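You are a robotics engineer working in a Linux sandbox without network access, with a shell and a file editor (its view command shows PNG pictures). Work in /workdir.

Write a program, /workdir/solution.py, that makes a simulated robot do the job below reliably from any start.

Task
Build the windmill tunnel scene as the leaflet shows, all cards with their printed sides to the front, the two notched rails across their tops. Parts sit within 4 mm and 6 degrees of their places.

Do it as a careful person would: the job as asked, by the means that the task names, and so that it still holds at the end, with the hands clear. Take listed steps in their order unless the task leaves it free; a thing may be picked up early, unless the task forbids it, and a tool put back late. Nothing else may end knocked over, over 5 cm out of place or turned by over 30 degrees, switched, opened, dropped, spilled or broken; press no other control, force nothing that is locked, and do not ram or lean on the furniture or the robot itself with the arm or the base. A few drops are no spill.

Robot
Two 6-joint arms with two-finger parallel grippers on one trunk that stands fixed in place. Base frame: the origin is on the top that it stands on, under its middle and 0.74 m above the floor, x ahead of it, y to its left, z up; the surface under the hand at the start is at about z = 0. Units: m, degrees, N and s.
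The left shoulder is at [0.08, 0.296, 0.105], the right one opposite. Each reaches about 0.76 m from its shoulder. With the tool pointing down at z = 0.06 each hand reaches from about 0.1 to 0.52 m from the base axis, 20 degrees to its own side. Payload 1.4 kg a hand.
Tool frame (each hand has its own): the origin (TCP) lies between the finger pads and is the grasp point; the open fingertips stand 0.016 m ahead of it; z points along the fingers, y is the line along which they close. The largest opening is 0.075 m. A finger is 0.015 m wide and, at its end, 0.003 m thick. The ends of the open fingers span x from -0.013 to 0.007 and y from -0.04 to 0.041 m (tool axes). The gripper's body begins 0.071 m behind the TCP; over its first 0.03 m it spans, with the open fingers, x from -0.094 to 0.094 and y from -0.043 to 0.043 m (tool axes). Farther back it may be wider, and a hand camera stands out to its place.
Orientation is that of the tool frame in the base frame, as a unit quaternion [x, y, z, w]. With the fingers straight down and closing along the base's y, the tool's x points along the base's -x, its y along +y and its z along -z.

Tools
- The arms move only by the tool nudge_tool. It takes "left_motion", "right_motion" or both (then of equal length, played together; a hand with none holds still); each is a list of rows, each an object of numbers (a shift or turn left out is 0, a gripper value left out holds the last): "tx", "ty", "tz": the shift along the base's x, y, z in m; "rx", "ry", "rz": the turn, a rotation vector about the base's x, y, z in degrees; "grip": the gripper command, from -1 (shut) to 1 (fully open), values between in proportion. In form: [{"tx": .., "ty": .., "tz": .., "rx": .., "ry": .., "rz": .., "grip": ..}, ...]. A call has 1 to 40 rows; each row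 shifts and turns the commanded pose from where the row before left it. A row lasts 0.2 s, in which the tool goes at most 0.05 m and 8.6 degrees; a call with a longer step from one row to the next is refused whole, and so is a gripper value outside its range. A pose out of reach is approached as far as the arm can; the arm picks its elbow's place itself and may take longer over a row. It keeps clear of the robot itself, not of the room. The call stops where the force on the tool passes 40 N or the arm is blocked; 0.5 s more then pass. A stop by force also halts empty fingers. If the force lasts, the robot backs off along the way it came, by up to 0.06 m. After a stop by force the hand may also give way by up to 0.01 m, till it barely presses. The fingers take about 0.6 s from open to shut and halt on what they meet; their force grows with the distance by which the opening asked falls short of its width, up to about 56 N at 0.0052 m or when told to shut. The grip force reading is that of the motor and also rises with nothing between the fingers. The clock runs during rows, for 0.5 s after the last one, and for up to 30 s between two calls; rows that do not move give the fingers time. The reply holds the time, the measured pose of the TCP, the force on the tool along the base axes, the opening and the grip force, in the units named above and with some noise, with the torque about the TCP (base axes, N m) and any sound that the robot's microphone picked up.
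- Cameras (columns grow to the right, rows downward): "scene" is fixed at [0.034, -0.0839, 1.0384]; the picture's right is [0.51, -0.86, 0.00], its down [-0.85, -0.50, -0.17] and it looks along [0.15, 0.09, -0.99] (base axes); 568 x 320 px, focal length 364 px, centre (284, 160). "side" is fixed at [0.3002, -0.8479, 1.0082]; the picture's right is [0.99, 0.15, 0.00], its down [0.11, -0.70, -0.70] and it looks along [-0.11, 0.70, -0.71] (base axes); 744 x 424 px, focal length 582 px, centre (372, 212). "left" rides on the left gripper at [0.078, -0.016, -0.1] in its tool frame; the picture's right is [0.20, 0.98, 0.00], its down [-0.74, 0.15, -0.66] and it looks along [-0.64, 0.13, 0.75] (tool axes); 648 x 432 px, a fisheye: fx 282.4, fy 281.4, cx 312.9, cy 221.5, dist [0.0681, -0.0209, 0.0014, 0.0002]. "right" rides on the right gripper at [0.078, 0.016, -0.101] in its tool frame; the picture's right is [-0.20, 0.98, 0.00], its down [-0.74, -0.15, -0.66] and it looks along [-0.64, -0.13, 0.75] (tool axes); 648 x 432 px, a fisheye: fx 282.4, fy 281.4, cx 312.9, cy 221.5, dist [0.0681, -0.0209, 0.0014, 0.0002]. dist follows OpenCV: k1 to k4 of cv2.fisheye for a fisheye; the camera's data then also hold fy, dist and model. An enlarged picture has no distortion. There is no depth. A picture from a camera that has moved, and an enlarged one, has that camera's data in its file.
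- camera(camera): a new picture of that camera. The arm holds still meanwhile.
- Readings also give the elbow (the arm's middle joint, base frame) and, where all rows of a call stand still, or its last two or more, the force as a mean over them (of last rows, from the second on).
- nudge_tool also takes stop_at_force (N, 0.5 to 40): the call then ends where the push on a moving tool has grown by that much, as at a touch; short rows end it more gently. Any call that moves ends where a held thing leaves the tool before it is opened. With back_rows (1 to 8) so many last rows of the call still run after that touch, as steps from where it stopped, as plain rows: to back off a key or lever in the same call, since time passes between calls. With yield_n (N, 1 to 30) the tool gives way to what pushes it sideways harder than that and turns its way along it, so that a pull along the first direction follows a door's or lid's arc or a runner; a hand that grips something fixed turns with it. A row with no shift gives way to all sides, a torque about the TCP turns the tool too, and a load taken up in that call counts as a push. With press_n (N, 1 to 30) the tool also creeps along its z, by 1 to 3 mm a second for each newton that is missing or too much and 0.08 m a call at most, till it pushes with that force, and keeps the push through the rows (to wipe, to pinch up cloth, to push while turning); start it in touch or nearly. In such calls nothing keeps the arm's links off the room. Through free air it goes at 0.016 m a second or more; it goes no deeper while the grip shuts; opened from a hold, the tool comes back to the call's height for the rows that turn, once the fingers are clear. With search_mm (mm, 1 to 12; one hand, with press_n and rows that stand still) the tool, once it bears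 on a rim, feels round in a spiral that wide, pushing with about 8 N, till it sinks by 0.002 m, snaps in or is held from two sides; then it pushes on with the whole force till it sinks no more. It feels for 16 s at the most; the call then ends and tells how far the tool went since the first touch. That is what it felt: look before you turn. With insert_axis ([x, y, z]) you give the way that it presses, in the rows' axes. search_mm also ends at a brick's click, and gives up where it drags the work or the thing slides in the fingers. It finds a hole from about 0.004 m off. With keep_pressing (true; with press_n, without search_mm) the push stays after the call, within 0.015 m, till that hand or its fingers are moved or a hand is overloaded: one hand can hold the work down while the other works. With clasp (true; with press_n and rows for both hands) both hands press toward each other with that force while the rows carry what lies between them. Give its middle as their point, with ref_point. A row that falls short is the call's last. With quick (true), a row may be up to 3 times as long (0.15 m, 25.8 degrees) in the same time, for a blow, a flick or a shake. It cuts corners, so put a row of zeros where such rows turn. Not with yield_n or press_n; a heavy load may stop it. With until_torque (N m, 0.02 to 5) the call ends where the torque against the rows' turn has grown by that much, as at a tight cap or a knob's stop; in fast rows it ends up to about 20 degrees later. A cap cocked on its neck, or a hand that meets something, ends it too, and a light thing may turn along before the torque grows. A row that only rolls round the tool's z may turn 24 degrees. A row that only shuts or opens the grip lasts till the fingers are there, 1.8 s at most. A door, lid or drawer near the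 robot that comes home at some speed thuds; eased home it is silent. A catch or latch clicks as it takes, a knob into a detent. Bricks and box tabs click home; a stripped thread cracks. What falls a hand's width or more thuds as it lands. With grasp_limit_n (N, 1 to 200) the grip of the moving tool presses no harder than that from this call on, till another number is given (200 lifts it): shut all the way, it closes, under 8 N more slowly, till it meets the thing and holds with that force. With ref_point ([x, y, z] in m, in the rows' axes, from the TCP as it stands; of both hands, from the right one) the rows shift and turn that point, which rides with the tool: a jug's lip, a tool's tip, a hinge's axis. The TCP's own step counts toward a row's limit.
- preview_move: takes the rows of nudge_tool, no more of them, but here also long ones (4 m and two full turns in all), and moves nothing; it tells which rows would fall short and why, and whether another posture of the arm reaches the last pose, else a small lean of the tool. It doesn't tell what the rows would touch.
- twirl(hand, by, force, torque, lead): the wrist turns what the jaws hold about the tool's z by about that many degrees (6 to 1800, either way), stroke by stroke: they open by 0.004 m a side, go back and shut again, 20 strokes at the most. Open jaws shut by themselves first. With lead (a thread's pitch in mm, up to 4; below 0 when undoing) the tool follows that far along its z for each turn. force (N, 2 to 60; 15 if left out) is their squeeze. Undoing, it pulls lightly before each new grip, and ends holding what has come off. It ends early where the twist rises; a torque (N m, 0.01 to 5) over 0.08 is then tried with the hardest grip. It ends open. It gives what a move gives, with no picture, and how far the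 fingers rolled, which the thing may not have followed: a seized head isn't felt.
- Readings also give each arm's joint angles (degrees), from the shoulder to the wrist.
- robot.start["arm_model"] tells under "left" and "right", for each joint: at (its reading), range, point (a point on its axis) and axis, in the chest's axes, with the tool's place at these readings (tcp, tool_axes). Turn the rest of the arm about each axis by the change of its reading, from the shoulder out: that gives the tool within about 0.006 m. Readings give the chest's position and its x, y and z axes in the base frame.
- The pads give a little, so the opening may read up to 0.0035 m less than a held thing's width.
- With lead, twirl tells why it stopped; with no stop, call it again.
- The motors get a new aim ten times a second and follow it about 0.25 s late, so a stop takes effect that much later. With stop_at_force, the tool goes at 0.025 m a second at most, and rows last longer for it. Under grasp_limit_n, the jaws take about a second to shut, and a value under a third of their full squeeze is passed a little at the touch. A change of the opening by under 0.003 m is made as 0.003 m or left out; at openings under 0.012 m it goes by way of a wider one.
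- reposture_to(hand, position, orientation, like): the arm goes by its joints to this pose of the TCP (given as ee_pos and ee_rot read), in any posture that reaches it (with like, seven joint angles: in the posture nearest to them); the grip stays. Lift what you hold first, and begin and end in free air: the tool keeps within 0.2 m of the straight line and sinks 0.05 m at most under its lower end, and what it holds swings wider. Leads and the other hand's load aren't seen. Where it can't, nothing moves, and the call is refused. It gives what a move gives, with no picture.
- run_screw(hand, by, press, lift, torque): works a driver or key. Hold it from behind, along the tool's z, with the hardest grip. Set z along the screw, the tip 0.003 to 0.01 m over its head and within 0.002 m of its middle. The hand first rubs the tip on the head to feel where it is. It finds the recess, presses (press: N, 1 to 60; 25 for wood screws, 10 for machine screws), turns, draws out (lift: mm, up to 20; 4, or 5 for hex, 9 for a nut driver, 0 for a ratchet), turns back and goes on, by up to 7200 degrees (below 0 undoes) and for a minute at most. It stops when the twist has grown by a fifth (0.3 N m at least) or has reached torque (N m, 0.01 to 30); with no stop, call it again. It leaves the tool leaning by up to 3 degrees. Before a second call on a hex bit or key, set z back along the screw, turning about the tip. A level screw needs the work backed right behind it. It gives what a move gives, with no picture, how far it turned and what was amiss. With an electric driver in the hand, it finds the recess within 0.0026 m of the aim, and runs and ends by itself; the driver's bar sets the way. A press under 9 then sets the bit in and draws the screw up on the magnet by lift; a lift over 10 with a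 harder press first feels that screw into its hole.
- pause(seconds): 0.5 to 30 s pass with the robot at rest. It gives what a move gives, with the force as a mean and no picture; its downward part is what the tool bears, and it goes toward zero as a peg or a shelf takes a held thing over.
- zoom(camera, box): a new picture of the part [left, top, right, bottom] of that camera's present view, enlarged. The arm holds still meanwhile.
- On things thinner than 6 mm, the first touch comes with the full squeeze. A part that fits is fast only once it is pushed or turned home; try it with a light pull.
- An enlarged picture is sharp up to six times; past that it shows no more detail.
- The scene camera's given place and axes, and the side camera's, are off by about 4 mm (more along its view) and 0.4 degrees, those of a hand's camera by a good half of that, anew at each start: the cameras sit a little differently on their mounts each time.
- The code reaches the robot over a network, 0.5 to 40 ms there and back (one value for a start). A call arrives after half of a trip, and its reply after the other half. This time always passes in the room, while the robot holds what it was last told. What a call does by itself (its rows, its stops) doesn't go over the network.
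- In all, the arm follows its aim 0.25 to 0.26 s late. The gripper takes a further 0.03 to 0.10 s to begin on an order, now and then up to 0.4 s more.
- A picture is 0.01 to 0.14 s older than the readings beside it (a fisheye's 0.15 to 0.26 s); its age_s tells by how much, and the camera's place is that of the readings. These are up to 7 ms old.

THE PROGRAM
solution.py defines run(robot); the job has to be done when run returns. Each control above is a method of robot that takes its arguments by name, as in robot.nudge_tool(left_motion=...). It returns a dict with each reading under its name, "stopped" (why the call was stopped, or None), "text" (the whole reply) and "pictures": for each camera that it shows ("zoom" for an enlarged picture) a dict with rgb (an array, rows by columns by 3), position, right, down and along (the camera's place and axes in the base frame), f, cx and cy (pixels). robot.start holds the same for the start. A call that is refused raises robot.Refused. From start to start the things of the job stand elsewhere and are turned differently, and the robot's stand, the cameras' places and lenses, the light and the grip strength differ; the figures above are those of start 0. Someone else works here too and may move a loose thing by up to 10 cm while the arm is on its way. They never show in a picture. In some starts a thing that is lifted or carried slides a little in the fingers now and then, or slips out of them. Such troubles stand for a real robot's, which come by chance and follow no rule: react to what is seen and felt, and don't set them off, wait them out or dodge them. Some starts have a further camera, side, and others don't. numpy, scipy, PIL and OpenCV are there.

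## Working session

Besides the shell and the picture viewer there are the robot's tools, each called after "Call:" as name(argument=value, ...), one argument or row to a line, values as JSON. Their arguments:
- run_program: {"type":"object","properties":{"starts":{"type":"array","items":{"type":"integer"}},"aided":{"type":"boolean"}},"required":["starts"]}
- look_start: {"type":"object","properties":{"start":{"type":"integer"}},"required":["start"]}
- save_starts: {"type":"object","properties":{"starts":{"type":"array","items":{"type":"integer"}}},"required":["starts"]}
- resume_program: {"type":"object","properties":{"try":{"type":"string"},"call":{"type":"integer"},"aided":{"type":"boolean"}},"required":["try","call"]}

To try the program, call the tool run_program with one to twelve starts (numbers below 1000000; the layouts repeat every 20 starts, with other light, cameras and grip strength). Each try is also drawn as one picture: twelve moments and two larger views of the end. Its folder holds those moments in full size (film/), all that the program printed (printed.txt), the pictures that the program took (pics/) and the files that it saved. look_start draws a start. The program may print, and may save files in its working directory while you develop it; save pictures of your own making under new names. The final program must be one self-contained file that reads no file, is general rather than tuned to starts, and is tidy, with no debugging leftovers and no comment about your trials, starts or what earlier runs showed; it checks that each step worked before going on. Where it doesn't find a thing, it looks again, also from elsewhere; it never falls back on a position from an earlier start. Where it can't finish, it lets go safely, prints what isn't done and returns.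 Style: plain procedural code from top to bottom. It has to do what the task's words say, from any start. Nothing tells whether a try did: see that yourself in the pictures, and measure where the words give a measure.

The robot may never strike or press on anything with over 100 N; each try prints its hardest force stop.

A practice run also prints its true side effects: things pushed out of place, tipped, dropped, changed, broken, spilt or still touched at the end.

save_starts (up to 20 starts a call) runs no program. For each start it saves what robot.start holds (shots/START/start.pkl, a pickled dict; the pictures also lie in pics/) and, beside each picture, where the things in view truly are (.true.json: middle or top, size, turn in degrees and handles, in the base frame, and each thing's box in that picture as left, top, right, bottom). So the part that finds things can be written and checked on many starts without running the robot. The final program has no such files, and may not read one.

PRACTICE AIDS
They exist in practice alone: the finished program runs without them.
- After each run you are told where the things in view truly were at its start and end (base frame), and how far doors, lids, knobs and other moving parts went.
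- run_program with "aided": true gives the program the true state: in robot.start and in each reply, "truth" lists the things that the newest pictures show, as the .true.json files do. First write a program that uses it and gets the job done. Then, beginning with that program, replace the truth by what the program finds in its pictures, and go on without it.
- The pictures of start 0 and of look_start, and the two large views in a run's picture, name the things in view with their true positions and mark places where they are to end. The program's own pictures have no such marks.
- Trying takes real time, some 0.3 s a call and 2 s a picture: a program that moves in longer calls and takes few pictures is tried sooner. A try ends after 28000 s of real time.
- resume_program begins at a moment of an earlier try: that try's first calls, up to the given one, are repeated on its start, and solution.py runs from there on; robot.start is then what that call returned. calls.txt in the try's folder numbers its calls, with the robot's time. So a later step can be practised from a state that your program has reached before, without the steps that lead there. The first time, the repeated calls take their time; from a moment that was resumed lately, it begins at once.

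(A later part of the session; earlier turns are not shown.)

```bash
cd /workdir && cat src/d_fit.py src/e_move.py
```

```text
# ---------------------------------------------------------------- pictures and shape fitting

# Colours as (log red/green, log green/blue), with their spreads.
COLOURS = dict(blue=((-0.16, -0.24), (0.13, 0.13)), red=((0.80, 0.26), (0.16, 0.14)),
               green=((-0.21, 0.58), (0.14, 0.16)), yellow=((0.29, 0.93), (0.12, 0.22)),
               pink=((0.50, 0.06), (0.13, 0.11)), cream=((0.16, 0.25), (0.08, 0.10)),
               white=((0.11, 0.16), (0.08, 0.08)), brown=((0.35, 0.31), (0.08, 0.09)),
               wood=((0.23, 0.35), (0.08, 0.09)))


def make_view(picture):
    rgb = cv2.GaussianBlur(picture["rgb"].astype(np.float32), (0, 0), 0.8)
    r, g, b = cv2.split(np.log(rgb + 6))
    return dict(T=frame([picture["right"], picture["down"], picture["along"]], picture["position"]),
                f=picture["f"], centre=np.array([picture["cx"], picture["cy"]]) - 0.5, rgb=picture["rgb"],
                size=np.array(rgb.shape[1::-1]), tone=cv2.merge([(r + g + b) / 3, r - g, g - b]), maps={})


def project(view, points):
    c = (points - view["T"][:3, 3]) @ view["T"][:3, :3]
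    return view["centre"] + view["f"] * c[..., :2] / np.maximum(c[..., 2:], 0.01)


def within(view, uv, border=3):
    return ((uv > border) & (uv < view["size"] - 1 - border)).all(axis=-1)


def sample(image, uv):
    flat = uv.reshape(-1, uv.shape[-2], 2).astype(np.float32)
    return cv2.remap(image, flat, None, cv2.INTER_LINEAR, borderMode=cv2.BORDER_REPLICATE).reshape(
        uv.shape[:-1] + image.shape[2:])


def likeness(view, colour):
    """A picture, 0 to 1, of how well each pixel has that colour."""
    if colour not in view["maps"]:
        middle, spread = COLOURS[colour]
        off = (view["tone"][..., 1:] - np.float32(middle)) / np.float32(spread)
        view["maps"][colour] = 1 / (1 + ((off ** 2).sum(axis=-1) / 2.5) ** 2)
    return view["maps"][colour]


def edge_maps(view, blur):
    """Eight pictures of the sharp edges, by their direction, each spread out by blur pixels."""
    if ("edges", blur) not in view["maps"]:
        gx, gy = [cv2.Sobel(view["tone"], cv2.CV_32F, i, 1 - i, scale=1 / 8) for i in (1, 0)]
        xx, yy, xy = (gx * gx).sum(axis=-1), (gy * gy).sum(axis=-1), (gx * gy).sum(axis=-1)
        strength = (xx + yy) / (xx + yy + 0.04 ** 2)
        twice = np.arctan2(2 * xy, xx - yy)
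        disc = cv2.getStructuringElement(cv2.MORPH_ELLIPSE, (blur | 1, blur | 1))
        maps = [cv2.GaussianBlur(cv2.dilate(strength * np.maximum(np.cos(twice - k * np.pi / 4), 0) ** 2, disc),
                                 (0, 0), blur / 2) for k in range(8)]
        view["maps"]["edges", blur] = np.array([m - 0.7 * cv2.blur(m, (12 * blur + 1,) * 2) for m in maps])
    return view["maps"]["edges", blur]


def solid(T, corners, grow=0.0):
    """The planes of a convex piece that can hide other things."""
    planes = ConvexHull(moved(T, corners)).equations
    planes[:, 3] -= grow
    return planes


def solid_of(item, grow=0.0):
    return solid(item["T"], box_corners(item["shape"]["low"], item["shape"]["high"]), grow)


def hidden(eye, points, solids):
    blocked = np.zeros(len(points), bool)
    for planes in solids:
        start, slope = planes[:, :3] @ eye + planes[:, 3], (points - eye) @ planes[:, :3].T
        t = -start / np.where(slope == 0, 1e-12, slope)
        enter, leave = np.where(slope < 0, t, 0).max(axis=1), np.where(slope >= 0, t, 1).min(axis=1)
        blocked |= np.maximum(enter, 0) < np.minimum(leave, 1) - 1e-6
    return blocked


def visible_pieces(view, items, solids):
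    """The edge pieces of these things that the picture should show."""
    eye, found = view["T"][:3, 3], []
    own = [solid_of(item, 0.3 * MM) for item in items]
    for i, item in enumerate(items):
        rows, R = item["shape"]["pieces"].copy(), item["T"][:3, :3]
        half, n1, n2 = rows[:, 3:6] @ R.T, rows[:, 6:9] @ R.T, rows[:, 9:12] @ R.T
        lip, ray = rows[:, 12] == LIP, unit(eye - moved(item["T"], rows[:, :3]))
        f1, f2 = (n1 * ray).sum(axis=1), (n2 * ray).sum(axis=1)
        # Seen from a low angle, an opening begins at the top of its chamfer.
        rows[:, :3] += (lip & (f2 < -f1))[:, None] * CHAMFER * (rows[:, 6:9] - rows[:, 9:12])
        p = moved(item["T"], rows[:, :3])
        ends = project(view, np.stack([p - half, p + half]))
        normal = unit((ends[1] - ends[0]) @ [[0, 1], [-1, 0]])
        outward = np.where(lip[:, None], -n2, n1 + n2)
        facing = np.sign(((project(view, p + 0.1 * MM * outward) - project(view, p)) * normal).sum(axis=1))
        crease = ~lip & (np.minimum(f1, f2) > 0)
        use = np.where(lip, (f1 > 0.25) & (f2 < 0.02), np.maximum(f1, f2) > 0)
        use &= within(view, ends).all(axis=0) & (np.linalg.norm(ends[1] - ends[0], axis=1) > 3)
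        # Where a face is seen edge on, its two edges merge; keep the outer one.
        use &= ~crease | (np.minimum(f1, f2) > 0.04) & (abs((n1 * n2).sum(axis=1)) < 0.9)
        for end in (-0.7, 0.7):
            use[use] = ~hidden(eye, (p + end * half + 0.6 * MM * ray)[use], solids + own[:i] + own[i + 1:])
        weight = np.where(crease, 0.5, 1.0)
        found.append(np.c_[rows[:, :6], facing, lip, crease, weight, np.full(len(p), i)][use])
    rows = np.vstack(found)
    return dict(middle=rows[:, :3], half=rows[:, 3:6], facing=rows[:, 6], lip=rows[:, 7] > 0, crease=rows[:, 8] > 0,
                weight=rows[:, 9], owner=rows[:, 10].astype(int))


def freedom(F, shifts, turns, members):
    """Lets the things numbered in members move together, by these spreads along and about F's axes."""
    return dict(F=F, spread=np.r_[np.ones(3) * shifts, np.ones(3) * turns], members=list(members))


def displacement(free, z):
    return free["F"] @ screw(z * free["spread"]) @ inv(free["F"])


def poses_at(items, freedoms, z):
    poses = np.array([item["T"] for item in items])
    for free, part in zip(freedoms, z.reshape(-1, 6)):
        poses[free["members"]] = displacement(free, part) @ poses[free["members"]]
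    return poses


def placed(poses, owner, points):
    return np.einsum("nij,nj->ni", poses[owner, :3, :3], points) + poses[owner, :3, 3]


def pixel_rates(view, freedoms, owner, points):
    """How each point moves in the picture with each freedom: (points, 2, freedoms)."""
    rates = []
    for free in freedoms:
        axes, arm = free["F"][:3, :3].T, points - free["F"][:3, 3]
        motion = np.concatenate([axes[:, None] + 0 * arm, np.cross(axes[:, None], arm)])
        rates.append(motion * free["spread"][:, None, None] * np.isin(owner, free["members"])[:, None])
    return ((project(view, points + 1e-3 * np.concatenate(rates)) - project(view, points)) * 1e3).transpose(1, 2, 0)


def find_edges(view, items, pieces, poses, reach):
    """Looks across each piece for edges: their strength at each offset in pixels, from -reach to reach."""
    owner = pieces["owner"]
    p = placed(poses, owner, pieces["middle"])
    uv = project(view, p)
    along = project(view, placed(poses, owner, pieces["middle"] + pieces["half"])) - uv
    normal = unit(along @ [[0, 1], [-1, 0]]) * pieces["facing"][:, None]
    across = np.arange(-reach - 3, reach + 4)
    grid = (uv[:, None, None] + np.linspace(-0.7, 0.7, 7)[:, None, None] * along[:, None, None]
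            + across[:, None] * normal[:, None, None])
    tone = sample(view["tone"], grid).mean(axis=1)
    slope = (tone[:, 4:-2] - tone[:, 2:-4]) / 2
    strength = np.linalg.norm(slope, axis=-1)
    strength[pieces["lip"]] = np.maximum(slope[pieces["lip"], :, 0], 0)
    for i, item in enumerate(items):
        mine = (owner == i) & ~pieces["lip"] & ~pieces["crease"]
        if item["shape"]["colour"] and mine.any():
            like = sample(likeness(view, item["shape"]["colour"]), grid[mine]).mean(axis=1)
            inner, outer = np.maximum(like[:, :-6], like[:, 1:-5]), like[:, 6:]
            strength[mine] *= np.clip(0.6 + inner - outer, 0.2, 1)
    return p, normal, strength * within(view, uv)[:, None]


def refine(view, items, freedoms, pieces, z, widths):
    """Pulls the pieces onto the nearest edges, ever more strictly. Gives z, each piece's match, z's covariance."""
    for width in widths:
        reach = int(2.5 * width + 2)
        p, normal, strength = find_edges(view, items, pieces, poses_at(items, freedoms, z), reach)
        rates = np.einsum("ni,nik->nk", normal, pixel_rates(view, freedoms, pieces["owner"], p))
        left, middle, right = strength[:, :-2], strength[:, 1:-1], strength[:, 2:]
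        peak = (middle > left) & (middle >= right)
        offset = np.arange(1 - reach, reach) + peak * 0.5 * (left - right) / np.minimum(left + right - 2 * middle, -1e-9)
        sure = peak * middle ** 2 / (middle ** 2 + 0.015 ** 2)
        step = np.zeros_like(z)
        for _ in range(3):
            near = sure * np.exp(-0.5 * ((offset - (rates @ step)[:, None]) / width) ** 2)
            vote = near * np.sqrt(middle)
            aim = (vote * offset).sum(axis=1) / (vote.sum(axis=1) + 1e-12)
            weight = near.max(axis=1) * pieces["weight"] / (0.5 * width + 0.3) ** 2
            normal_matrix = rates.T @ (rates * weight[:, None]) + np.eye(len(z))
            step = np.linalg.solve(normal_matrix, rates.T @ (weight * aim) - z)
        z = z + step
    return z, near.max(axis=1), inv(normal_matrix)


def rough_starts(view, items, freedoms, pieces, solids, count):
    """Tries many displacements on blurred edge and colour pictures; gives the best distinct ones."""
    rng, poses = np.random.default_rng(0), np.array([item["T"] for item in items])
    pick = rng.permutation(len(pieces["owner"]))[:220]
    owner = pieces["owner"][pick]
    points = placed(poses, owner, pieces["middle"][pick])
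    along = project(view, placed(poses, owner, (pieces["middle"] + pieces["half"])[pick])) - project(view, points)
    layer = np.round(np.arctan2(along[:, 0], -along[:, 1]) * 8 / np.pi).astype(int) % 8
    weight, colours = pieces["weight"][pick], []
    own = [solid_of(item) for item in items]
    for i, item in enumerate(items):
        probes = moved(item["T"], item["shape"]["probes"])
        probes = probes[within(view, project(view, probes)) & ~hidden(view["T"][:3, 3], probes, solids + own[:i] + own[i + 1:])]
        if len(probes):
            points, owner = np.vstack([points, probes]), np.r_[owner, [i] * len(probes)]
            layer, weight = np.r_[layer, [8 + len(colours)] * len(probes)], np.r_[weight, [0.7] * len(probes)]
            colours.append(likeness(view, item["shape"]["colour"]))
    uv = project(view, points).astype(np.float32)
    rates = pixel_rates(view, freedoms, owner, points).reshape(2 * len(uv), -1).astype(np.float32)
    metric = rates.T @ rates / len(uv)
    # Only the directions that move the picture are searched.
    size, directions = np.linalg.eigh(metric)
    directions, size = directions[:, size > 1], np.sqrt(size[size > 1])
    if not len(size):
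        return [np.zeros(len(metric))]
    z = rng.standard_normal((6000 if size.max() > 12 else 1500, len(size))) * 1.15
    for blur in (9, 5, 3):
        maps = np.concatenate([edge_maps(view, blur)] + [cv2.GaussianBlur(c, (0, 0), blur / 2)[None] for c in colours])
        for _ in range(2):
            at = uv + ((z @ directions.T).astype(np.float32) @ rates.T).reshape(len(z), -1, 2)
            at = np.clip(at + 0.5, 0, view["size"] - 1).astype(np.int32)
            score = maps[layer, at[..., 1], at[..., 0]] @ weight - 0.3 * (z ** 2).sum(axis=1)
            best = []
            for _ in range(6 * count):
                best.append(z[score.argmax()])
                score[np.linalg.norm((z - best[-1]) * size, axis=1) < blur] = -np.inf
            best = np.array(best)
            z = np.repeat(best, 40, axis=0)
            z = np.vstack([best, z + rng.standard_normal(z.shape) * np.minimum(0.6 * blur / size, 0.6)])
    return list(best[:count] @ directions.T)


def fit(view, items, freedoms, solids=(), starts=5, z=None):
    """Fits the things to the picture. Gives their poses, how well each matches (0 to 1) and each freedom's move."""
    solids, z = list(solids), np.zeros(6 * len(freedoms)) if z is None else z
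    at = lambda z: [dict(item, T=T) for item, T in zip(items, poses_at(items, freedoms, z))]
    pieces = visible_pieces(view, at(z), solids)
    if len(pieces["owner"]) > 5:
        tries = [refine(view, items, freedoms, pieces, start, (4, 2.5, 1.5, 1) if starts else (2.5, 1.5))
                 for start in [z] + (rough_starts(view, items, freedoms, pieces, solids, starts) if starts else [])]
        z = max(tries, key=lambda t: t[1] @ pieces["weight"] - 0.3 * t[0] @ t[0])[0]
        pieces = visible_pieces(view, at(z), solids)
    match, covariance = np.zeros(len(pieces["owner"])), np.eye(len(z))
    if len(match) > 5:
        z, match, covariance = refine(view, items, freedoms, pieces, z, (2, 1.3, 1, 1))
    seen = np.bincount(pieces["owner"], pieces["weight"], len(items))
    good = np.bincount(pieces["owner"], pieces["weight"] * match, len(items))
    return dict(poses=poses_at(items, freedoms, z), match=good / (seen + 1), seen=seen, z=z, covariance=covariance,
                moves=[displacement(free, part) for free, part in zip(freedoms, z.reshape(-1, 6))],
                pieces=pieces, piece_match=match)


# ---------------------------------------------------------------- readings and moves

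FULL = 75 * MM
FINGERTIPS = np.array([[-8 * MM, 0, TIP], [8 * MM, 0, TIP]])
STICTION = np.array([0.17, 0.55, 0.25, 0.1, 0.22, 0.15]) * DEG      # how far a joint stays behind its command


class Trouble(Exception):
    """A step did not work out."""


class Blocked(Trouble):
    """An arm could not get there."""


class Missing(Trouble):
    """A thing is not to be seen where it should be."""


def jacobian(arm, q, point):
    """How a point that rides with the tool, and the tool's turn, change with each joint: 6 x 6."""
    links = link_poses(arm, q)
    axes = np.array([T[:3, :3] @ a for T, a in zip(links, arm["axis"])])
    pivots = np.array([moved(T, p) for T, p in zip(links, arm["point"])])
    return np.vstack([np.cross(axes, point - pivots).T, axes.T])


def take_readings(cell, reply):
    """The joint angles are coarsely rounded; the tool's place, which is read more finely, sharpens them."""
    cell["reply"] = reply
    for side, arm in cell["arms"].items():
        q = np.radians(reply[side + "_joint angles"])[JOINTS]
        place = forward(arm, q)[:3, 3]
        J = jacobian(arm, q, place)[:3]
        arm["read"] = q + J.T @ np.linalg.solve(J @ J.T + 0.2 ** 2 * np.eye(3), reply[side + "_ee_pos"] - place)
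        arm["opening"] = reply[side + "_gripper_width"]
        if item := arm["held"]:
            item["T"] = tool_of(arm) @ arm["in_hand"]
            if arm["opening"] < 0.3 * thickness_of(item):
                arm["held"] = None
                follow_fall(cell, item)
                raise Trouble("the %s has slipped out of the hand" % item["name"])


def thickness_of(item):
< truncated lines 291-348 >
...e short move that makes up for what the readings lack of the aim, and for the joints' stiction."""
    lack = joints_for(arm, aim) - arm["read"]
    if np.isnan(lack).any():
        raise Trouble("out of the %s arm's reach" % arm["side"])
    slackness = np.clip(abs(lack) / (0.25 * DEG), 0, 1) * (np.sign(lack) - arm["trend"]) * STICTION
    return play(cell, arm, [arm["command"] + lack + 0.8 * slackness], pace=0.4)


def steer(cell, arm, goal, points, tolerance=1 * MM, weights=(1, 1, 1), step=4 * MM, rounds=8):
    """Creeps along the straight line to the goal. The miss at the points is weighed along the tool's axes."""
    start, lead = tool_of(arm), arm["command"] - arm["read"]
    n = max(1, int(np.ceil(miss_at(start, goal, points) / step)))
    for i in range(1, n + rounds + 1):
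        off = moved(inv(goal) @ tool_of(arm), points) - points
        miss = np.linalg.norm(off * weights, axis=1).max()
        TRACE.append(off.mean(axis=0))
        if miss < tolerance or not correct(cell, arm, between(start, goal, min(1, i / n))):
            break
        if miss_at(forward(arm, arm["command"]), forward(arm, arm["read"] + lead), FINGERTIPS) > 15 * MM:
            note("strained")
            play(cell, arm, [arm["read"] + lead])                   # something holds the hand back
            break
    trace("steer", n)
    return miss


def press_down(cell, arm, start, goal, point, step=2.5 * MM, push=11 * MM):
    """Lowers the tool's point from start to goal, or till it meets something, and then stops pressing.

    Gives the height that remained."""
    height, behind = lambda T: moved(T, point)[2] - moved(goal, point)[2], 0.0
    lead = arm["command"] - arm["read"]
    for _ in range(int(height(start) / step) + 12):
        before = height(tool_of(arm))
        TRACE.append(moved(inv(goal) @ tool_of(arm), point) - point)
        if before < 0.5 * MM or behind > push:
            break
        asked = min(step, before + 0.5 * MM)
        aim = between(goal, start, np.clip((before - asked) / height(start), 0, 1))
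        if not correct(cell, arm, shift(z=before - asked - height(aim)) @ aim):
            break
        behind = max(0.0, behind + asked - 1.4 * (before - height(tool_of(arm))))
    left = height(tool_of(arm))
    play(cell, arm, [arm["read"] + lead], pace=0.4)
    TRACE.append(moved(inv(goal) @ tool_of(arm), point) - point)
    trace("press", behind)
    return left


# ---------------------------------------------------------------- clearance and paths

LIMB = 45 * MM          # the radius of upper arm and forearm


def lattice(low, high, step):
    axes = [np.linspace(a, b, int(np.ceil((b - a) / step)) + 1) for a, b in zip(low, high)]
    grid = np.stack(np.meshgrid(*axes, indexing="ij"), axis=-1).reshape(-1, 3)
    return grid[((grid == low) | (grid == high)).any(axis=1)]


def hand_balls(arm, opening):
    """Balls (x, y, z, radius) that cover the hand, in the tool frame."""
    balls = [(x, s * (opening / 2 + thick), TIP - d, 0) for d, thick, far in FINGER for s in (-1, 1)
             for x in np.linspace(far, 7 * MM, 2 + int((7 * MM - far) / 0.016))]
    balls += [(*p, 0.006) for p in lattice((-0.094, -0.041, -0.091), (0.001, 0.041, -0.079), 0.021)]
    balls += [(-0.044, 0, z, 0.036) for z in (-0.115, -0.14, -0.17, -0.2)] + [(-0.087, 0, -0.11, 0.02)]
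    eye = arm["eye"][:3, 3]
    balls += [(*(eye + (0.008, 0, -0.009)), 0.021)] + [(x, eye[1], -0.117, 0.009) for x in np.arange(0, 0.07, 0.016)]
    return np.array(balls)


def limb_poses(arm, q):
    real = real_joints(arm, q)
    return link_poses(arm, np.where(np.isnan(real).any(axis=-1, keepdims=True), q, real))


def box_distance(T, low, high, points):
    d = abs((points - T[:3, 3]) @ T[:3, :3] - (low + high) / 2) - (high - low) / 2
    return np.sqrt((np.maximum(d, 0) ** 2).sum(axis=-1)) + np.minimum(d.max(axis=-1), 0)


def body_of(arm):
    """Convex pieces (pose, corners) that cover the arm and its hand; the hand's come first."""
    T, links, eye = tool_of(arm), limb_poses(arm, arm["read"]), arm["eye"][:3, 3]
    return ([(T, corners) for corners in hand_hulls(arm["opening"])]
            + [(T, box_corners((-0.095, -0.04, -0.28), (-0.005, 0.04, -0.09))),
               (T, box_corners(eye - (0.09, 0.018, 0.028), eye + (0.028, 0.018, 0.012)))]
            + [(links[i], box_corners(arm["point"][i] - LIMB, arm["point"][i + 1] + LIMB)) for i in (1, 2)])


def obstacles(cell, arm, skip=()):
    """Boxes (pose, low corner, high corner) to keep away from: the room, the things and the other hand."""
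    boxes = list(cell["room"].values())
    held = arm["held"]["name"] if arm["held"] else None
    boxes += [(t["T"], t["shape"]["low"], t["shape"]["high"]) for name, t in cell["things"].items()
              if name not in skip and name != held]
    return boxes + [(T, c.min(axis=0), c.max(axis=0)) for T, c in body_of(other_arm(cell, arm))]


def clearance(cell, arm, q, opening, load=None, skip=(), floor=0.0):
    """For each row of readings q, the least gap of arm and load (its points in the tool frame) to anything."""
    q = np.atleast_2d(np.nan_to_num(q))
    T, links, balls = tool_at(arm, q), limb_poses(arm, q), hand_balls(arm, opening)
    if load is not None:
        balls = np.vstack([balls, np.c_[load, np.zeros(len(load))]])
    hand = moved(T, balls[:, :3])
    upper, fore = [moved(links[i], np.linspace(arm["point"][i], arm["point"][i + 1], 7)) for i in (1, 2)]
    points, radius = np.concatenate([hand, fore], axis=1), np.r_[balls[:, 3], [LIMB] * 7]
    gap = np.minimum((points[..., 2] - radius).min(axis=1) - floor, 0.06)
    for pose, low, high in obstacles(cell, arm, skip):
        near = (box_distance(pose, low, high, points[:, ::9]) - radius[::9]).min(axis=1) < gap + 0.08
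        if near.any():
            gap[near] = np.minimum(gap[near], (box_distance(pose, low, high, points[near]) - radius).min(axis=1))
    own = np.concatenate([upper[:, :5], np.tile([*arm["point"][0][:2], 0.04], (len(q), 1, 1))], axis=1)
    apart = np.linalg.norm(hand[:, ::2, None] - own[:, None], axis=-1) - ([LIMB] * 5 + [0.05]) - balls[::2, 3, None]
    apart = apart.min(axis=(1, 2))
    # The robot's own check often forbids the last 25 mm to its body, so they count as a very small gap.
    return np.minimum(gap, np.maximum(apart - 25 * MM, np.minimum(apart, 2 * MM + apart / 10)))


def load_of(arm):
    """Points over the held thing, in the tool frame."""
    if not arm["held"]:
        return None
    shape = arm["held"]["shape"]
    return moved(arm["in_hand"], lattice(shape["low"], shape["high"], 0.017))


def leaning(arm, T, pivot, margin=3 * DEG):
    """Readings for pose T, leaned outward about the pivot as little as the joints need; or None."""
    out = unit((T[:3, 3] - arm["point"][0]) * (1, 1, 0))
    q = joints_for(arm, turn(np.cross(out, Z), np.arange(0, 70, 1.5) * DEG, pivot) @ T)
    good = slack(arm, q) > margin
    return q[good.argmax()] if good.any() else None


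def ways_up(cell, arm, q, opening, load, margin):
    """Short free paths from q, mostly upward; each is a list of readings."""
    T = tool_at(arm, q)
    low = moved(T, np.vstack([[0, 0, TIP]] + ([] if load is None else [load.mean(axis=0)])))[-1]
    if load is not None:
        low[2] = moved(T, load)[:, 2].min()
    inward, across = unit((arm["point"][0] - low) * (1, 1, 0)), unit(T[:3, 1] * (1, 1, 0))
    back = unit(-T[:3, 2] * (1, 1, 0))
    ways, here = [[q]], clearance(cell, arm, q, opening, load)[0]
    for drift in (0 * Z, 0.25 * across, -0.25 * across, 0.7 * inward, across, -across, back, 3 * back):
        way = [q]
        for s in np.arange(1, 11) * 0.02:
            d = unit(Z + drift) * s
            step = leaning(arm, shift(*d) @ T, low + d, min(3 * DEG, slack(arm, q)))
            if step is None or abs(step - way[-1]).max() > 25 * DEG:
                break
            way.append(step)
        if len(way) > 1:
            half = np.array([(np.add(a, b) / 2, b) for a, b in zip(way, way[1:])]).reshape(-1, 6)
            gaps = clearance(cell, arm, half, opening, load).reshape(-1, 2).min(axis=1)
            free = np.r_[gaps > min(margin, here - 1.5 * MM), False].argmin()
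            ways += [way[:n + 1] for n in range(1, free + 1) if n % 2 or n == free]
    return ways


def find_path(cell, arm, start, goal, opening, load=None, margin=14 * MM):
    """Readings from start to goal: up, across in a straight line of the joints, and down; or None."""
    cost = lambda a, b: np.linalg.norm((a - b) * (1, 1, 1, 0.5, 0.4, 0.2))
    length = lambda way: sum(cost(a, b) for a, b in zip(way, way[1:]))

    def free(a, b, gap):
        n = 2 + int(cost(a, b) / (1.6 * DEG))
        line = np.linspace(a, b, n)
        return all(clearance(cell, arm, part, opening, load).min() > gap for part in (line[n // 2:][::7], line[::4], line))

    if free(start, goal, margin):
        return [goal]
    ups, downs = [ways_up(cell, arm, q, opening, load, 0.7 * margin) for q in (start, goal)]
    for gap in (margin, 0.6 * margin):
        ends = [[w for w, c in zip(ways, clearance(cell, arm, [w[-1] for w in ways], opening, load)) if c > gap]
                for ways in (ups, downs)]
        pairs = sorted(((u, d) for u in ends[0] for d in ends[1]),
                       key=lambda p: 0.5 * (length(p[0]) + length(p[1])) + cost(p[0][-1], p[1][-1]))
        for u, d in pairs[:60] + pairs[60::9]:
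            if free(u[-1], d[-1], gap):
                return u[1:] + [u[-1]] + d[::-1]
        for u, d in pairs[::max(1, len(pairs) // 12)]:
            for azimuth in (u[-1][0], (u[-1][0] + d[-1][0]) / 2, d[-1][0]):
                via = np.r_[azimuth, RAISED[1:5], (u[-1][5] + d[-1][5]) / 2]
                if free(u[-1], via, gap) and free(via, d[-1], gap):
                    return u[1:] + [u[-1], via] + d[::-1]
    return None


def align(cell, arm, q):
    """Rows are steps from the commanded pose, which the robot may have cut short. This sets it outright, close by."""
    T = forward(arm, q)
    try:
        reply = cell["robot"].reposture_to(hand=arm["side"], position=T[:3, 3].tolist(), like=np.insert(q / DEG, 2, 0).tolist(),
                                           orientation=Rotation.from_matrix(T[:3, :3]).as_quat().tolist())
    except cell["robot"].Refused:
        return note("align refused")
    arm["command"] = q
    take_readings(cell, reply)


def travel(cell, arm, goal, opening=None, margin=14 * MM):
    """Goes to these readings along a free path."""
    for _ in range(3):
        wide = arm["opening"] if opening is None else max(opening, arm["opening"])
        path = find_path(cell, arm, arm["read"], goal, wide, load_of(arm), margin)
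        if path is None:
            raise Blocked("no free path for the %s arm" % arm["side"])
        arrived = play(cell, arm, path + [goal], opening, 0.7 if arm["held"] else 1.0)
        if not arrived or miss_at(forward(arm, goal), forward(arm, arm["read"]), np.outer([TIP, -0.2], Z)) > 14 * MM:
            note("align", arrived, (goal - arm["read"]) / DEG)
            align(cell, arm, goal if arrived else arm["read"])
        if arrived:
            return
    raise Blocked("the %s arm is blocked" % arm["side"])


OTHER = dict(left="right", right="left")
RAISED = np.array([0, -15, 85, 70, 90, 0]) * DEG                    # hand high, drawn in, pointing ahead and down
PARKED = RAISED + np.array([-65, 0, 0, 0, 0, 0]) * DEG              # the same, swung out to the arm's own side


def park(cell):
    for arm in sorted(cell["arms"].values(), key=lambda arm: arm["held"] is not None):
        if abs(arm["read"] - PARKED).max() > 5 * DEG:
            travel(cell, arm, PARKED)


def make_cell(robot):
    start = robot.start
    cell = dict(robot=robot, things=make_kit(), arms={side: make_arm(start, side) for side in OTHER},
                scene=make_view(start["pictures"]["scene"]),
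                room=dict(mast=(np.eye(4), np.array([-0.2, -0.05, 0]), np.array([0.05, 0.05, 0.8]))))
    for side, arm in cell["arms"].items():
        picture = start["pictures"][side]
        eye = frame([picture["right"], picture["down"], picture["along"]], picture["position"])
        mount = inv(forward(arm, arm["command"])) @ eye
        arm.update(mount=mount, eye=mount, lens=picture, error=np.zeros(6), shift=np.eye(4), held=None,
                   trend=np.zeros(6), sights=[], first=np.array(start[side + "_ee_pos"]))
        arm["first reading"] = arm["command"]
    take_readings(cell, start)
    return cell


# ---------------------------------------------------------------- taking pictures

def hand_picture(cell, arm, points):
    """An enlarged hand camera picture round these points, placed where the camera is believed to be."""
    lens = arm["lens"]
    c = moved(inv(tool_of(arm) @ arm["eye"]), points)
    flat = np.clip(c[:, :2] / np.maximum(c[:, 2:], 0.02), -0.95, 0.95)
    middle, half = (flat.min(axis=0) + flat.max(axis=0)) / 2, np.maximum(np.ptp(flat, axis=0) / 2, 0.22)
    radius = np.linalg.norm(corners := np.array([middle - half, middle + half]), axis=1, keepdims=True) + 1e-9
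    angle = np.arctan(radius)
    bent = angle * (1 + sum(k * angle ** (2 * i + 2) for i, k in enumerate(lens["dist"])))
    uv = np.clip(corners / radius * bent * (lens["f"], lens["fy"]) + (lens["cx"], lens["cy"]), 0, lens["rgb"].shape[1::-1])
    reply = cell["robot"].zoom(camera=arm["side"], box=uv.ravel().round(1).tolist())
    view = make_view(reply["pictures"]["zoom"])
    view["T"] = tool_of(arm) @ arm["eye"]
    log(cell, "hand", reply, side=arm["side"], box=uv)
    return view


def scene_picture(cell, points, scale=3):
    """The scene camera's view round these points, pieced together from enlarged pictures."""
    whole = cell["scene"]
    outline = np.clip(project(whole, np.asarray(points)), 0, whole["size"])
    low, size, hull = outline.min(axis=0), np.ptp(outline, axis=0), cv2.convexHull(np.float32(outline))
    centre, tile = (whole["centre"] + 0.5 - low) * scale, whole["size"] / scale
    rgb = np.full((*np.int32(size * scale)[::-1], 3), 128, np.uint8)
    xs, ys = [np.linspace(0, max(s - t, 0), int(np.ceil(s / (t - 2)))) for s, t in zip(size, tile)]
    for corner in [np.minimum(low + (x, y), whole["size"] - tile) for x in xs for y in ys]:
        if cv2.intersectConvexConvex(hull, np.float32(corner + tile * [[0, 0], [1, 0], [1, 1], [0, 1]]))[0] > 0:
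            reply = cell["robot"].zoom(camera="scene", box=np.r_[corner, corner + tile].tolist())
            part = reply["pictures"]["zoom"]
            k = scale * whole["f"] / part["f"]
            M = np.c_[k * np.eye(2), centre - 0.5 - k * (np.array([part["cx"], part["cy"]]) - 0.5)]
            cv2.warpAffine(part["rgb"], M, rgb.shape[1::-1], rgb, cv2.INTER_CUBIC, cv2.BORDER_TRANSPARENT)
    picture = dict(part, rgb=rgb, f=scale * whole["f"], cx=centre[0], cy=centre[1])
    log(cell, "scene", dict(reply, pictures=dict(zoom=picture)), T=whole["T"])
    return dict(make_view(picture), T=whole["T"])
```

```bash
cd /workdir && sed -n 40,112p src/e_move.py
```

```text
            if arm["opening"] < 0.3 * thickness_of(item):
                arm["held"] = None
                follow_fall(cell, item)
                raise Trouble("the %s has slipped out of the hand" % item["name"])


def thickness_of(item):
    return 2 * item["shape"]["high"][:2].min()


def other_arm(cell, arm):
    return cell["arms"][OTHER[arm["side"]]]


def rows_through(poses):
    steps = np.c_[np.diff(poses[:, :3, 3], axis=0), rotvec(poses[1:] @ inv(poses[:-1])) / DEG]
    return [dict(zip(("tx", "ty", "tz", "rx", "ry", "rz"), step)) for step in steps.tolist()]


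def play(cell, arm, path, opening=None, pace=1.0):
    """Commands the joints through these angles, in as many rows as the pace needs."""
    rows, q = [], arm["command"]
    for goal in np.clip(path, arm["limits"][:, 0] + 0.2 * DEG, arm["limits"][:, 1] - 0.2 * DEG):
        probe = forward(arm, np.linspace(q, goal, 9))
        need = max(np.linalg.norm(np.diff(probe[:, :3, 3], axis=0), axis=1).max() / 0.032,
                   np.linalg.norm(rotvec(inv(probe[:-1]) @ probe[1:]), axis=1).max() / (7 * DEG),
                   abs(goal - q).max() / 8 / (8 * DEG))
        rows += rows_through(forward(arm, np.linspace(q, goal, max(1, int(np.ceil(8 * need / pace))) + 1)))
        arm["trend"], q = np.clip(arm["trend"] + (goal - q) / STICTION, -1, 1), goal
    if opening is not None:
        rows[0]["grip"] = float(np.clip(2 * opening / FULL - 1, -1, 1))
    arm["command"] = q
    for i in range(0, len(rows), 40):
        reply = cell["robot"].nudge_tool(**{arm["side"] + "_motion": rows[i:i + 40]})
        cut_short = reply["stopped"] or "out of reach" in reply["text"]
        if cut_short:
            note("cut short:", reply["stopped"], [l for l in reply["text"].split("\n") if "reach" in l or "sound" in l or "hear" in l])
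            arm["command"] = np.radians(reply[arm["side"] + "_joint angles"])[JOINTS]
        take_readings(cell, reply)
        if cut_short:
            return False
    return True


def allowed(cell, arm, q):
    """Whether the robot, which keeps a wide berth of its own body, would go to these readings."""
    rows = rows_through(forward(arm, np.vstack([np.linspace(arm["command"], np.r_[q[0], RAISED[1:5], q[5]], 12)[:-1],
                                                np.linspace(np.r_[q[0], RAISED[1:5], q[5]], q, 16)])))
    return "last pose" not in cell["robot"].preview_move(**{arm["side"] + "_motion": rows})["text"]


def set_grip(cell, arm, opening):
    for _ in range(3):
        play(cell, arm, [arm["command"]] * 3, opening)
        if opening == 0 or abs(arm["opening"] - opening) < 4 * MM:
            break


def miss_at(A, B, points):
    """How far the points of a tool at A are, at worst, from where they would be at B."""
    return np.linalg.norm(moved(A, points) - moved(B, points), axis=-1).max()


def correct(cell, arm, aim):
    """One short move that makes up for what the readings lack of the aim, and for the joints' stiction."""
    lack = joints_for(arm, aim) - arm["read"]
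    if np.isnan(lack).any():
        raise Trouble("out of the %s arm's reach" % arm["side"])
    slackness = np.clip(abs(lack) / (0.25 * DEG), 0, 1) * (np.sign(lack) - arm["trend"]) * STICTION
    return play(cell, arm, [arm["command"] + lack + 0.8 * slackness], pace=0.4)


def steer(cell, arm, goal, points, tolerance=1 * MM, weights=(1, 1, 1), step=4 * MM, rounds=8):
```

```bash
cd /workdir && cat src/g_look.py src/g_survey.py
```

```text
# ---------------------------------------------------------------- looking with a hand camera

def corners_of(item):
    return moved(item["T"], box_corners(item["shape"]["low"], item["shape"]["high"]))


def foot_of(item):
    """The two ends of the part's underside, in its own frame."""
    along = np.argmax(item["shape"]["high"][:2])
    return np.outer([-1, 1], np.eye(3)[along] * item["shape"]["high"][along])


def riders_of(cell, holder):
    return [t for t in cell["things"].values() if t["on"] == holder["name"]]


def screens(cell, arm, but):
    """The solids that may hide something from the arm's camera."""
    names, pieces = [t["name"] for t in but], body_of(arm)[:-4] + body_of(other_arm(cell, arm))
    return ([solid(T, corners, 1.5 * MM) for T, corners in pieces]
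            + [solid_of(t, 1 * MM) for t in cell["things"].values() if t["name"] not in names])


# How a part can move in its seat: shifts in mm and turns in degrees, along and about its own axes.
PLAY = dict(card=(0.2, 0.6, 0.1, 0.05, 0.8, 0.1), title=(0.3, 1, 0.1, 0.05, 2.5, 0.3),
            rail=(1.5, 1, 1, 0.4, 0.4, 0.4), light=(1.5, 1.5, 1, 0.4, 0.4, 0), racked=(0.4, 1, 0.1, 0.05, 2, 0.2))


def play_of(item, index):
    pivot, spread = item.get("play") or (np.eye(4), PLAY[item["kind"] if item["on"] == "base" else "racked"])
    return freedom(item["T"] @ pivot, np.array(spread[:3]) * MM, np.array(spread[3:]) * DEG, [index])


def upright(group):
    """A thing, and the things after it that stand in it, as they would stand if all were level and well seated."""
    D = level(group[0]["T"]) @ inv(group[0]["T"])
    return [dict(t, T=D @ (group[0]["T"] @ t["rest"] if t["on"] and "play" not in t else t["T"])) for t in group]


def fit_upright(view, group, solids, starts=5):
    """Fits the group to the view: first as a whole, then each part by the play that it has in its seat."""
    items, doubt = upright(group), group[0]["doubt"]
    spin = 0.0 if group[0]["kind"] == "light" else doubt / 0.12
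    freedoms = [play_of(t, i) for i, t in enumerate(items) if i] + [
        freedom(items[0]["T"], (doubt, doubt, 2 * MM), (0.5 * DEG, 0.5 * DEG, spin), range(len(items)))]
    found = fit(view, items, freedoms, solids, starts)
    if len(items) > 1 and starts > 1:
        z = found["z"].reshape(-1, 6)
        for i in range(1, len(items)):
            others = [solid_of(dict(t, T=T)) for j, (t, T) in enumerate(zip(items, found["poses"])) if j != i]
            alone = dict(items[i], T=found["moves"][-1] @ items[i]["T"])
            z[i - 1] = fit(view, [alone], [play_of(alone, 0)], solids + others, 6 if "play" in alone else 3, z[i - 1])["z"]
        found = fit(view, items, freedoms, solids, 0, z.ravel())
    return dict(found, quality=found["match"] @ found["seen"] / (found["seen"].sum() + 2))


def match_group(cell, arm, view, group):
    """The group's fit in a hand camera's view; None if it is poor, or if it is better a few slots farther on."""
    solids = screens(cell, arm, group)
    found = fit_upright(view, group, solids)
    debug_fit(view, found, group[0]["name"], found["quality"])
    note("  quality %.2f" % found["quality"], group[0]["name"])
    slots = group[0]["shape"].get("card slots")
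    if 0.5 < found["quality"] < 0.72 and slots is not None:
        for n in (-3, -2, -1, 1, 2, 3):
            beside = dict(group[0], T=found["poses"][0] @ shift(n * (slots[1] - slots[0])))
            if fit_upright(view, [beside] + [t for t in group if t["on"]], solids, 1)["quality"] > found["quality"] + 0.05:
                note("  ALIAS", n)
                return None
    if group[0]["kind"] == "base" and any(a["held"] and a["held"]["kind"] == "rail" for a in cell["arms"].values()):
        # A rail has to meet the cards' tops, so the base counts as standing right under them.
        found["poses"][0] @= shift(np.mean([moved(inv(found["poses"][0]) @ T, CARD_H * Z)[0] - t["rest"][0, 3]
                                            for t, T in zip(group, found["poses"]) if t["kind"] == "card"]))
    return found if found["quality"] > 0.5 else None


def adopt(group, found, doubt):
    for item, T, match, seen in zip(group, found["poses"], found["match"], found["seen"]):
        item.update(T=T, match=match, seen=seen, doubt=doubt)


def look_at(cell, arm, item, holder):
    """Takes a picture of the part and its holder, and renews the poses of the holder and of all that stands in it."""
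    view = hand_picture(cell, arm, np.vstack([corners_of(t) for t in (item, holder) if t]))
    if holder:
        group = [holder] + riders_of(cell, holder)
        found = match_group(cell, arm, view, group)
        holder["missed"] = 0 if found else holder["missed"] + 1
        if not found:
            raise Missing("the %s isn't where it was" % holder["name"])
        adopt(group, found, 2.5 * MM)
    return view


def slid_to(arm, in_hand):
    """The held part's pose in the hand, changed only by what it can slide between the pads."""
    pads = shift(z=TIP / 2)
    D = inv(pads) @ in_hand @ inv(arm["in_hand"]) @ pads
    return pads @ screw(np.r_[D[:3, 3] * (1, 0, 1), rotvec(D) * (0, 1, 0)]) @ inv(pads) @ arm["in_hand"]


def fit_held(cell, arm, view, watched):
    """Measures how the held part sits in the fingers, with the hand's own camera.

    This camera sees a card almost edge on, so the card counts as having slid only where that is plain."""
    item, tool = arm["held"], tool_of(arm)
    solids = screens(cell, arm, [item])

    def fitted(slide, starts):
        free = freedom(tool @ shift(z=TIP / 2), (slide, 0.8 * MM, slide), (0.3 * DEG, slide / 0.13, 0.3 * DEG), [0])
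        return fit(view, [dict(item, T=tool @ arm["as_taken"])], [free], solids, starts)

    found = fitted((1.5 if item["kind"] == "light" else 0.3) * MM, 3)
    if found["match"][0] < 0.7 and (near := fitted(1.2 * MM, 4))["match"][0] > found["match"][0] + 0.1:
        found = near
    if not watched and found["match"][0] < 0.65 and (slid := fitted(5 * MM, 8))["match"][0] > found["match"][0] + 0.15:
        note("  slid %.2f -> %.2f" % (found["match"][0], slid["match"][0]))
        found, arm["as_taken"] = slid, inv(tool) @ slid["poses"][0]
    debug_fit(view, found, "held " + item["name"], found["match"][0])
    if found["match"][0] > 0.45:
        item["T"], arm["in_hand"] = found["poses"][0], inv(tool) @ found["poses"][0]


def postures_facing(cell, arm, target, near, far, tilt):
    """Safe postures in which the arm's camera has the target in the clear part of its view."""
    rng, n = np.random.default_rng(0), 6000
    T = (turn(Z, rng.uniform(0, 2 * np.pi, n)) @ turn(Y, np.pi + rng.uniform(-1, 0.8, n) * tilt)
         @ turn(X, rng.uniform(-0.75, 0.75, n) * tilt))
    ahead = arm["eye"][:3, 3] + rng.uniform(near, far, (n, 1)) * unit(np.array([-0.33, 0, 1]))
    T[:, :3, 3] = target - np.einsum("nij,nj->ni", T[:, :3, :3], ahead)
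    q = joints_for(arm, T)
    q = q[slack(arm, q, 41 * DEG) > 4 * DEG][:400]
    return q[clearance(cell, arm, q, arm["opening"]) > 0.035] if len(q) else q


def go_watch(cell, watcher, item, near=0.24, far=0.42):
    """Takes a free arm to where its camera sees as much as it can of the part's face. Gives whether it went."""
    points = moved(item["T"], lattice(item["shape"]["low"], item["shape"]["high"], 0.035))
    q = postures_facing(cell, watcher, points.mean(axis=0), near, far, 65 * DEG)
    if not len(q):
        return False
    eyes, solids = (tool_at(watcher, q) @ watcher["eye"])[:, :3, 3], screens(cell, watcher, [item])[7:]
    facing = abs(unit(eyes - points.mean(axis=0)) @ item["T"][:3, np.argmin(item["shape"]["high"])])
    seen = np.array([1 - hidden(eye, points, solids).mean() for eye in eyes])
    score = seen * (0.3 + np.minimum(facing, 0.75)) - 0.04 * np.linalg.norm(q - RAISED, axis=1)
    for i in np.argsort(-score)[:12]:
        note("  watch seen %.2f facing %.2f" % (seen[i], facing[i]), q[i] / DEG)
        with suppress(Blocked):
            travel(cell, watcher, q[i], margin=0.025)
            return True
    return False


def watch(cell, watcher, item, holder, plays):
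    """The part's pose as the free arm's camera sees it beside the holder, or None where it isn't plain.

    The plays, from narrow to wide, are how far the part may be from where it is believed to be."""
    view = hand_picture(cell, watcher, np.vstack([corners_of(holder), corners_of(item)]))
    group = [dict(holder, doubt=4 * MM)] + [t for t in riders_of(cell, holder) if t is not item]
    T, needed = None, 0.5
    for play in plays:
        found = match_group(cell, watcher, view, group + [dict(item, play=play)])
        if found and found["match"][-1] > needed and found["seen"][-1] > 6:
            T, needed = holder["T"] @ inv(found["poses"][0]) @ found["poses"][-1], found["match"][-1] + 0.1
        if needed > 0.8:
            break
    return T


def watch_held(cell, arm, holder):
    """Renews the held part's place between the pads from what the other arm's camera sees. Gives whether it could."""
    item, pads = arm["held"], inv(arm["in_hand"]) @ shift(z=TIP / 2)
    T = watch(cell, other_arm(cell, arm), item, holder,
              [(pads, (slide, 0.5, slide, 0.25, 0.7 * slide, 0.25)) for slide in (1.5, 7)])
    if T is not None:
        note("  watched", ((moved(inv(item["T"]) @ T, foot_of(item)) - foot_of(item)) / MM).round(1).tolist())
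        trust = np.clip(miss_at(T, item["T"], foot_of(item)) / (3 * MM), 1 if item["kind"] == "rail" else 0.5, 1)
        arm["in_hand"] = arm["as_taken"] = slid_to(arm, inv(tool_of(arm)) @ between(item["T"], T, trust))
        item["T"] = tool_of(arm) @ arm["in_hand"]
    return T is not None


# ---------------------------------------------------------------- surveying the table

TABLE = np.array([[0.02, -0.30], [0.58, 0.46]])         # the stretch of table in which the kit is looked for
RIM = 140                                               # pixels that a plan has round this stretch


def plan_view(view, height):
    """The picture as it would look from straight above if all lay at this height: 1 mm a pixel, x to the right."""
    if ("plan", height) not in view["maps"]:
        x, y = np.meshgrid(*[np.arange(low - RIM * MM, high + RIM * MM, MM) for low, high in TABLE.T])
        uv = project(view, np.stack([x, y, height + 0 * x], axis=-1))
        view["maps"]["plan", height] = dict(tone=sample(view["tone"], uv), maps={})
    return view["maps"]["plan", height]


def tint_marks(view, item):
    """Points on the thing's top, and a plan, 0 to 1, of where the picture looks like that top."""
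    plan, shape = plan_view(view, round(item["T"][2, 3] + item["shape"]["high"][2], 2)), item["shape"]
    if item["kind"] != "rail":
        return shape["probes"], likeness(plan, shape["colour"]) if shape["colour"] else None
    # A rail has nearly the table's colour, but shows as a narrow strip that is a little lighter and redder.
    strip = cv2.morphologyEx(plan["tone"][..., 0] + 2 * plan["tone"][..., 1], cv2.MORPH_TOPHAT, np.ones((17, 17)))
    return np.linspace((-0.063, 0, RAIL_H), (0.063, 0, RAIL_H), 64), np.minimum(strip / 0.12, 1) * likeness(plan, "wood")


def scan(view, group, count):
    """The most promising distinct poses for a group anywhere on the table, judged by its upper edges and colours."""
    marks = []
    for item in upright([dict(group[0], T=np.eye(4))] + group[1:]):
        rows, top = item["shape"]["pieces"], item["shape"]["high"][2]
        edges = edge_maps(plan_view(view, round(item["T"][2, 3] + top, 2)), 4)[:, ::2, ::2].copy()
        rows = rows[(rows[:, 2] > top - 1.5 * MM) & (abs(rows[:, 5]) < 0.1 * MM)]
        marks += [(p, edges, d) for p, d in zip(moved(item["T"], rows[:, :3]), rows[:, 3:6] @ item["T"][:3, :3].T)]
        points, tint = tint_marks(view, item)
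        if len(points):
            tint = cv2.blur(tint, (3, 3))[None, ::2, ::2] * 0.5
            marks += [(p, tint, X) for p in moved(item["T"], points)]
    rim, peaks = RIM // 2, []
    rows, columns = np.array(edges.shape[1:]) - 2 * rim
    for yaw in np.arange(0, dict(light=1, rail=180).get(group[0]["kind"], 360), 3) * DEG:
        score, R = np.zeros((rows, columns), np.float32), turn(Z, yaw)[:2, :3]
        for point, maps, direction in marks:
            (i, j), (dx, dy) = rim + np.int32(np.round(R @ point / (2 * MM))), R @ direction
            score += maps[round(np.arctan2(dx, -dy) * 8 / np.pi) % len(maps), j:j + rows, i:i + columns]
        j, i = np.nonzero(score == cv2.dilate(score, np.ones((7, 7))))
        peaks += [(score[j[k], i[k]], on_table(*TABLE[0] + 2 * MM * np.array([i[k], j[k]]), yaw))
                  for k in np.argsort(-score[j, i])[:count]]
    poses, ends = [], foot_of(group[0])
    for _, T in sorted(peaks, key=lambda peak: -peak[0]):
        if len(poses) < count and all(miss_at(T, other, ends) > 12 * MM for other in poses):
            poses.append(T)
    return poses


def is_free(cell, item, others):
    """Whether the thing could stand there, clear of the others, of the room and of the arms' feet."""
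    middle = (item["shape"]["low"] + item["shape"]["high"]) / 2
    inner = moved(item["T"], middle + (lattice(item["shape"]["low"], item["shape"]["high"], 0.01) - middle) * 0.6)
    boxes = [(t["T"], t["shape"]["low"], t["shape"]["high"]) for t in others] + list(cell["room"].values())
    boxes += [(shift(*arm["point"][0]), np.array([-0.03, -0.04, -0.1]), np.array([0.03, 0.04, 0])) for arm in cell["arms"].values()]
    return all(box_distance(*box, inner).min() > 0 for box in boxes)


def locate(cell, view, group, others, arms):
    """Looks for a group anywhere in the view, in which the other things and the arms' solids may hide some of it.

    Renews the group's poses, and gives whether it was found."""
    holder, solids = group[0], arms + [solid_of(t, 1 * MM) for t in others]
    fitted = lambda T, starts: fit_upright(view, [dict(holder, T=T, doubt=2.5 * MM)] + group[1:], solids, starts)
    poses = scan(view, group, 16 if holder["kind"] == "rail" else 8) + [holder["T"]] * bool(holder["T"][2, 3] > -0.1)
    fits = [fitted(T, 1) for T in poses if is_free(cell, dict(holder, T=T), others)]
    fits = [f for f in fits if f["seen"].sum() > 15 and is_free(cell, dict(holder, T=f["poses"][0]), others)]
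    note("  locate", holder["name"], sorted(("%.2f" % f["quality"] for f in fits), reverse=True)[:4])
    if not fits:
        return False
    found = fitted(max(fits, key=lambda f: f["quality"])["poses"][0], 5)
    debug_fit(view, found, holder["name"], found["quality"])
    if found["quality"] > 0.58:
        adopt(group, found, 5 * MM)
    return found["quality"] > 0.58


def find_leaflet(cell, view, solids):
    """The leaflet leans behind the kit; the arms keep in front of a wall that rises from its foot."""
    x, y = np.meshgrid(*[np.arange(low, high, 2 * MM) for low, high in TABLE.T + [[0.3, 0.03], [0, 0]]], indexing="ij")
    points = np.stack([x, y, 0 * x], axis=-1)
    paper = sample(likeness(view, "white"), project(view, points)) > 0.5
    paper[paper] = ~hidden(view["T"][:3, 3], points[paper], solids)
    rows = np.nonzero(paper.sum(axis=1) * 2 * MM > 0.12)[0]
    if len(rows):
        note("  leaflet", x[rows[0], 0])
        cell["room"]["leaflet"] = (shift(x[rows[0], 0]) @ turn(Y, 30 * DEG), np.array([0, -1, 0]), np.array([0.2, 1, 0.35]))


def search(cell, group, others):
    """Looks for a group with the hand cameras, at one stretch of the table after the other."""
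    spots = [(0.2, 0.28, 0), (0.4, 0.28, 0), (0.33, 0.1, 0), (0.18, 0.08, 0), (0.18, -0.12, 0), (0.38, -0.12, 0)]
    for spot in sorted(np.array(spots), key=lambda spot: np.linalg.norm(spot - group[0]["T"][:3, 3])):
        arm = min(cell["arms"].values(), key=lambda arm: np.linalg.norm(spot - arm["point"][0]) + bool(arm["held"]))
        for q in sorted(postures_facing(cell, arm, spot, 0.32, 0.4, 40 * DEG), key=lambda q: abs(q - RAISED).max())[:1]:
            with suppress(Blocked):
                travel(cell, arm, q, 0, 25 * MM)
                view = hand_picture(cell, arm, spot + box_corners((-0.17, -0.17, 0), (0.17, 0.17, 0)))
                park(cell)
                if locate(cell, view, group, others, []):
                    return
    raise Missing("the %s can't be found" % group[0]["name"])


def survey(cell):
    """Finds all that stands on the table: with the scene camera or, where that fails or has misled, from close by."""
    park(cell)
    view = scene_picture(cell, box_corners((*TABLE[0], 0), (*TABLE[1], 0.1)))
    arms = [solid(T, corners) for arm in cell["arms"].values() for T, corners in body_of(arm)]
    held, others = [arm["held"]["name"] for arm in cell["arms"].values() if arm["held"]], []
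    for holder in cell["things"].values():
        if not holder["on"] and holder["name"] not in held and holder["kind"] not in ("card", "title"):
            group = [holder] + riders_of(cell, holder)
            if holder["missed"] % 3 == 2 or not locate(cell, view, group, others, arms):
                search(cell, group, others)
            others += group
            if holder["name"] == "rack 1":
                find_leaflet(cell, view, arms + [solid_of(t, 4 * MM) for t in others])
    surveyed(cell)


def read_rack(cell, rack):
    """Looks at a rack's cards from one side. Notes their colours, and turns them round if it has seen their backs."""
    riders = riders_of(cell, rack)
    cards = [t for t in riders if t["kind"] == "card"]
    for arm in sorted(cell["arms"].values(), key=lambda arm: np.linalg.norm(rack["T"][:3, 3] - arm["point"][0])):
        if go_watch(cell, arm, cards[1]):
            break
    else:
        raise Blocked("no view of the %s" % rack["name"])
    view, printed = look_at(cell, arm, cards[1], rack), 0.0
    side = np.sign(moved(inv(rack["T"]), view["T"][:3, 3])[0])
    for card in cards:
        edge, face = [[np.median(sample(likeness(view, colour), project(view, moved(card["T"], points))[None])) for colour in ORDER]
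                      for points in (np.linspace(p - 0.034 * Y, p + 0.034 * Y, 30)
                                     for p in (CARD_H * Z, side * CARD_T / 2 * X + (CARD_H - 8 * MM) * Z))]
        card["tints"] = np.add(edge, face)
        note("  tints", (np.array(edge) * 10).round(), (np.array(face) * 10).round())
        printed += max(face[:-1]) - 0.6 * max(edge[:-1])            # cream is too like the plain backs to tell
    for item in riders:
        item["rest"] = shift(*item["rest"][:3, 3]) @ turn(Z, np.pi * (side * printed > 0))
        item["T"] = rack["T"] @ item["rest"]
    look_at(cell, arm, cards[1], rack)


def name_cards(cell):
    """Tells by their colours which card is which."""
    things = cell["things"]
    for name in ("rack 1", "rack 2"):
        read_rack(cell, things[name])
        park(cell)
    cards = [t for t in things.values() if t["kind"] == "card"]
    colours = linear_sum_assignment([card["tints"] for card in cards], maximize=True)[1]
    if any(card["tints"][i] < 0.5 for card, i in zip(cards, colours) if ORDER[i] != "cream"):
        raise Trouble("the cards' colours aren't plain")
    for card, i in zip(cards, colours):
        card.update(name=ORDER[i], shape=card_shape(ORDER[i]))
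    cell["things"] = {t["name"]: t for t in things.values()}
```

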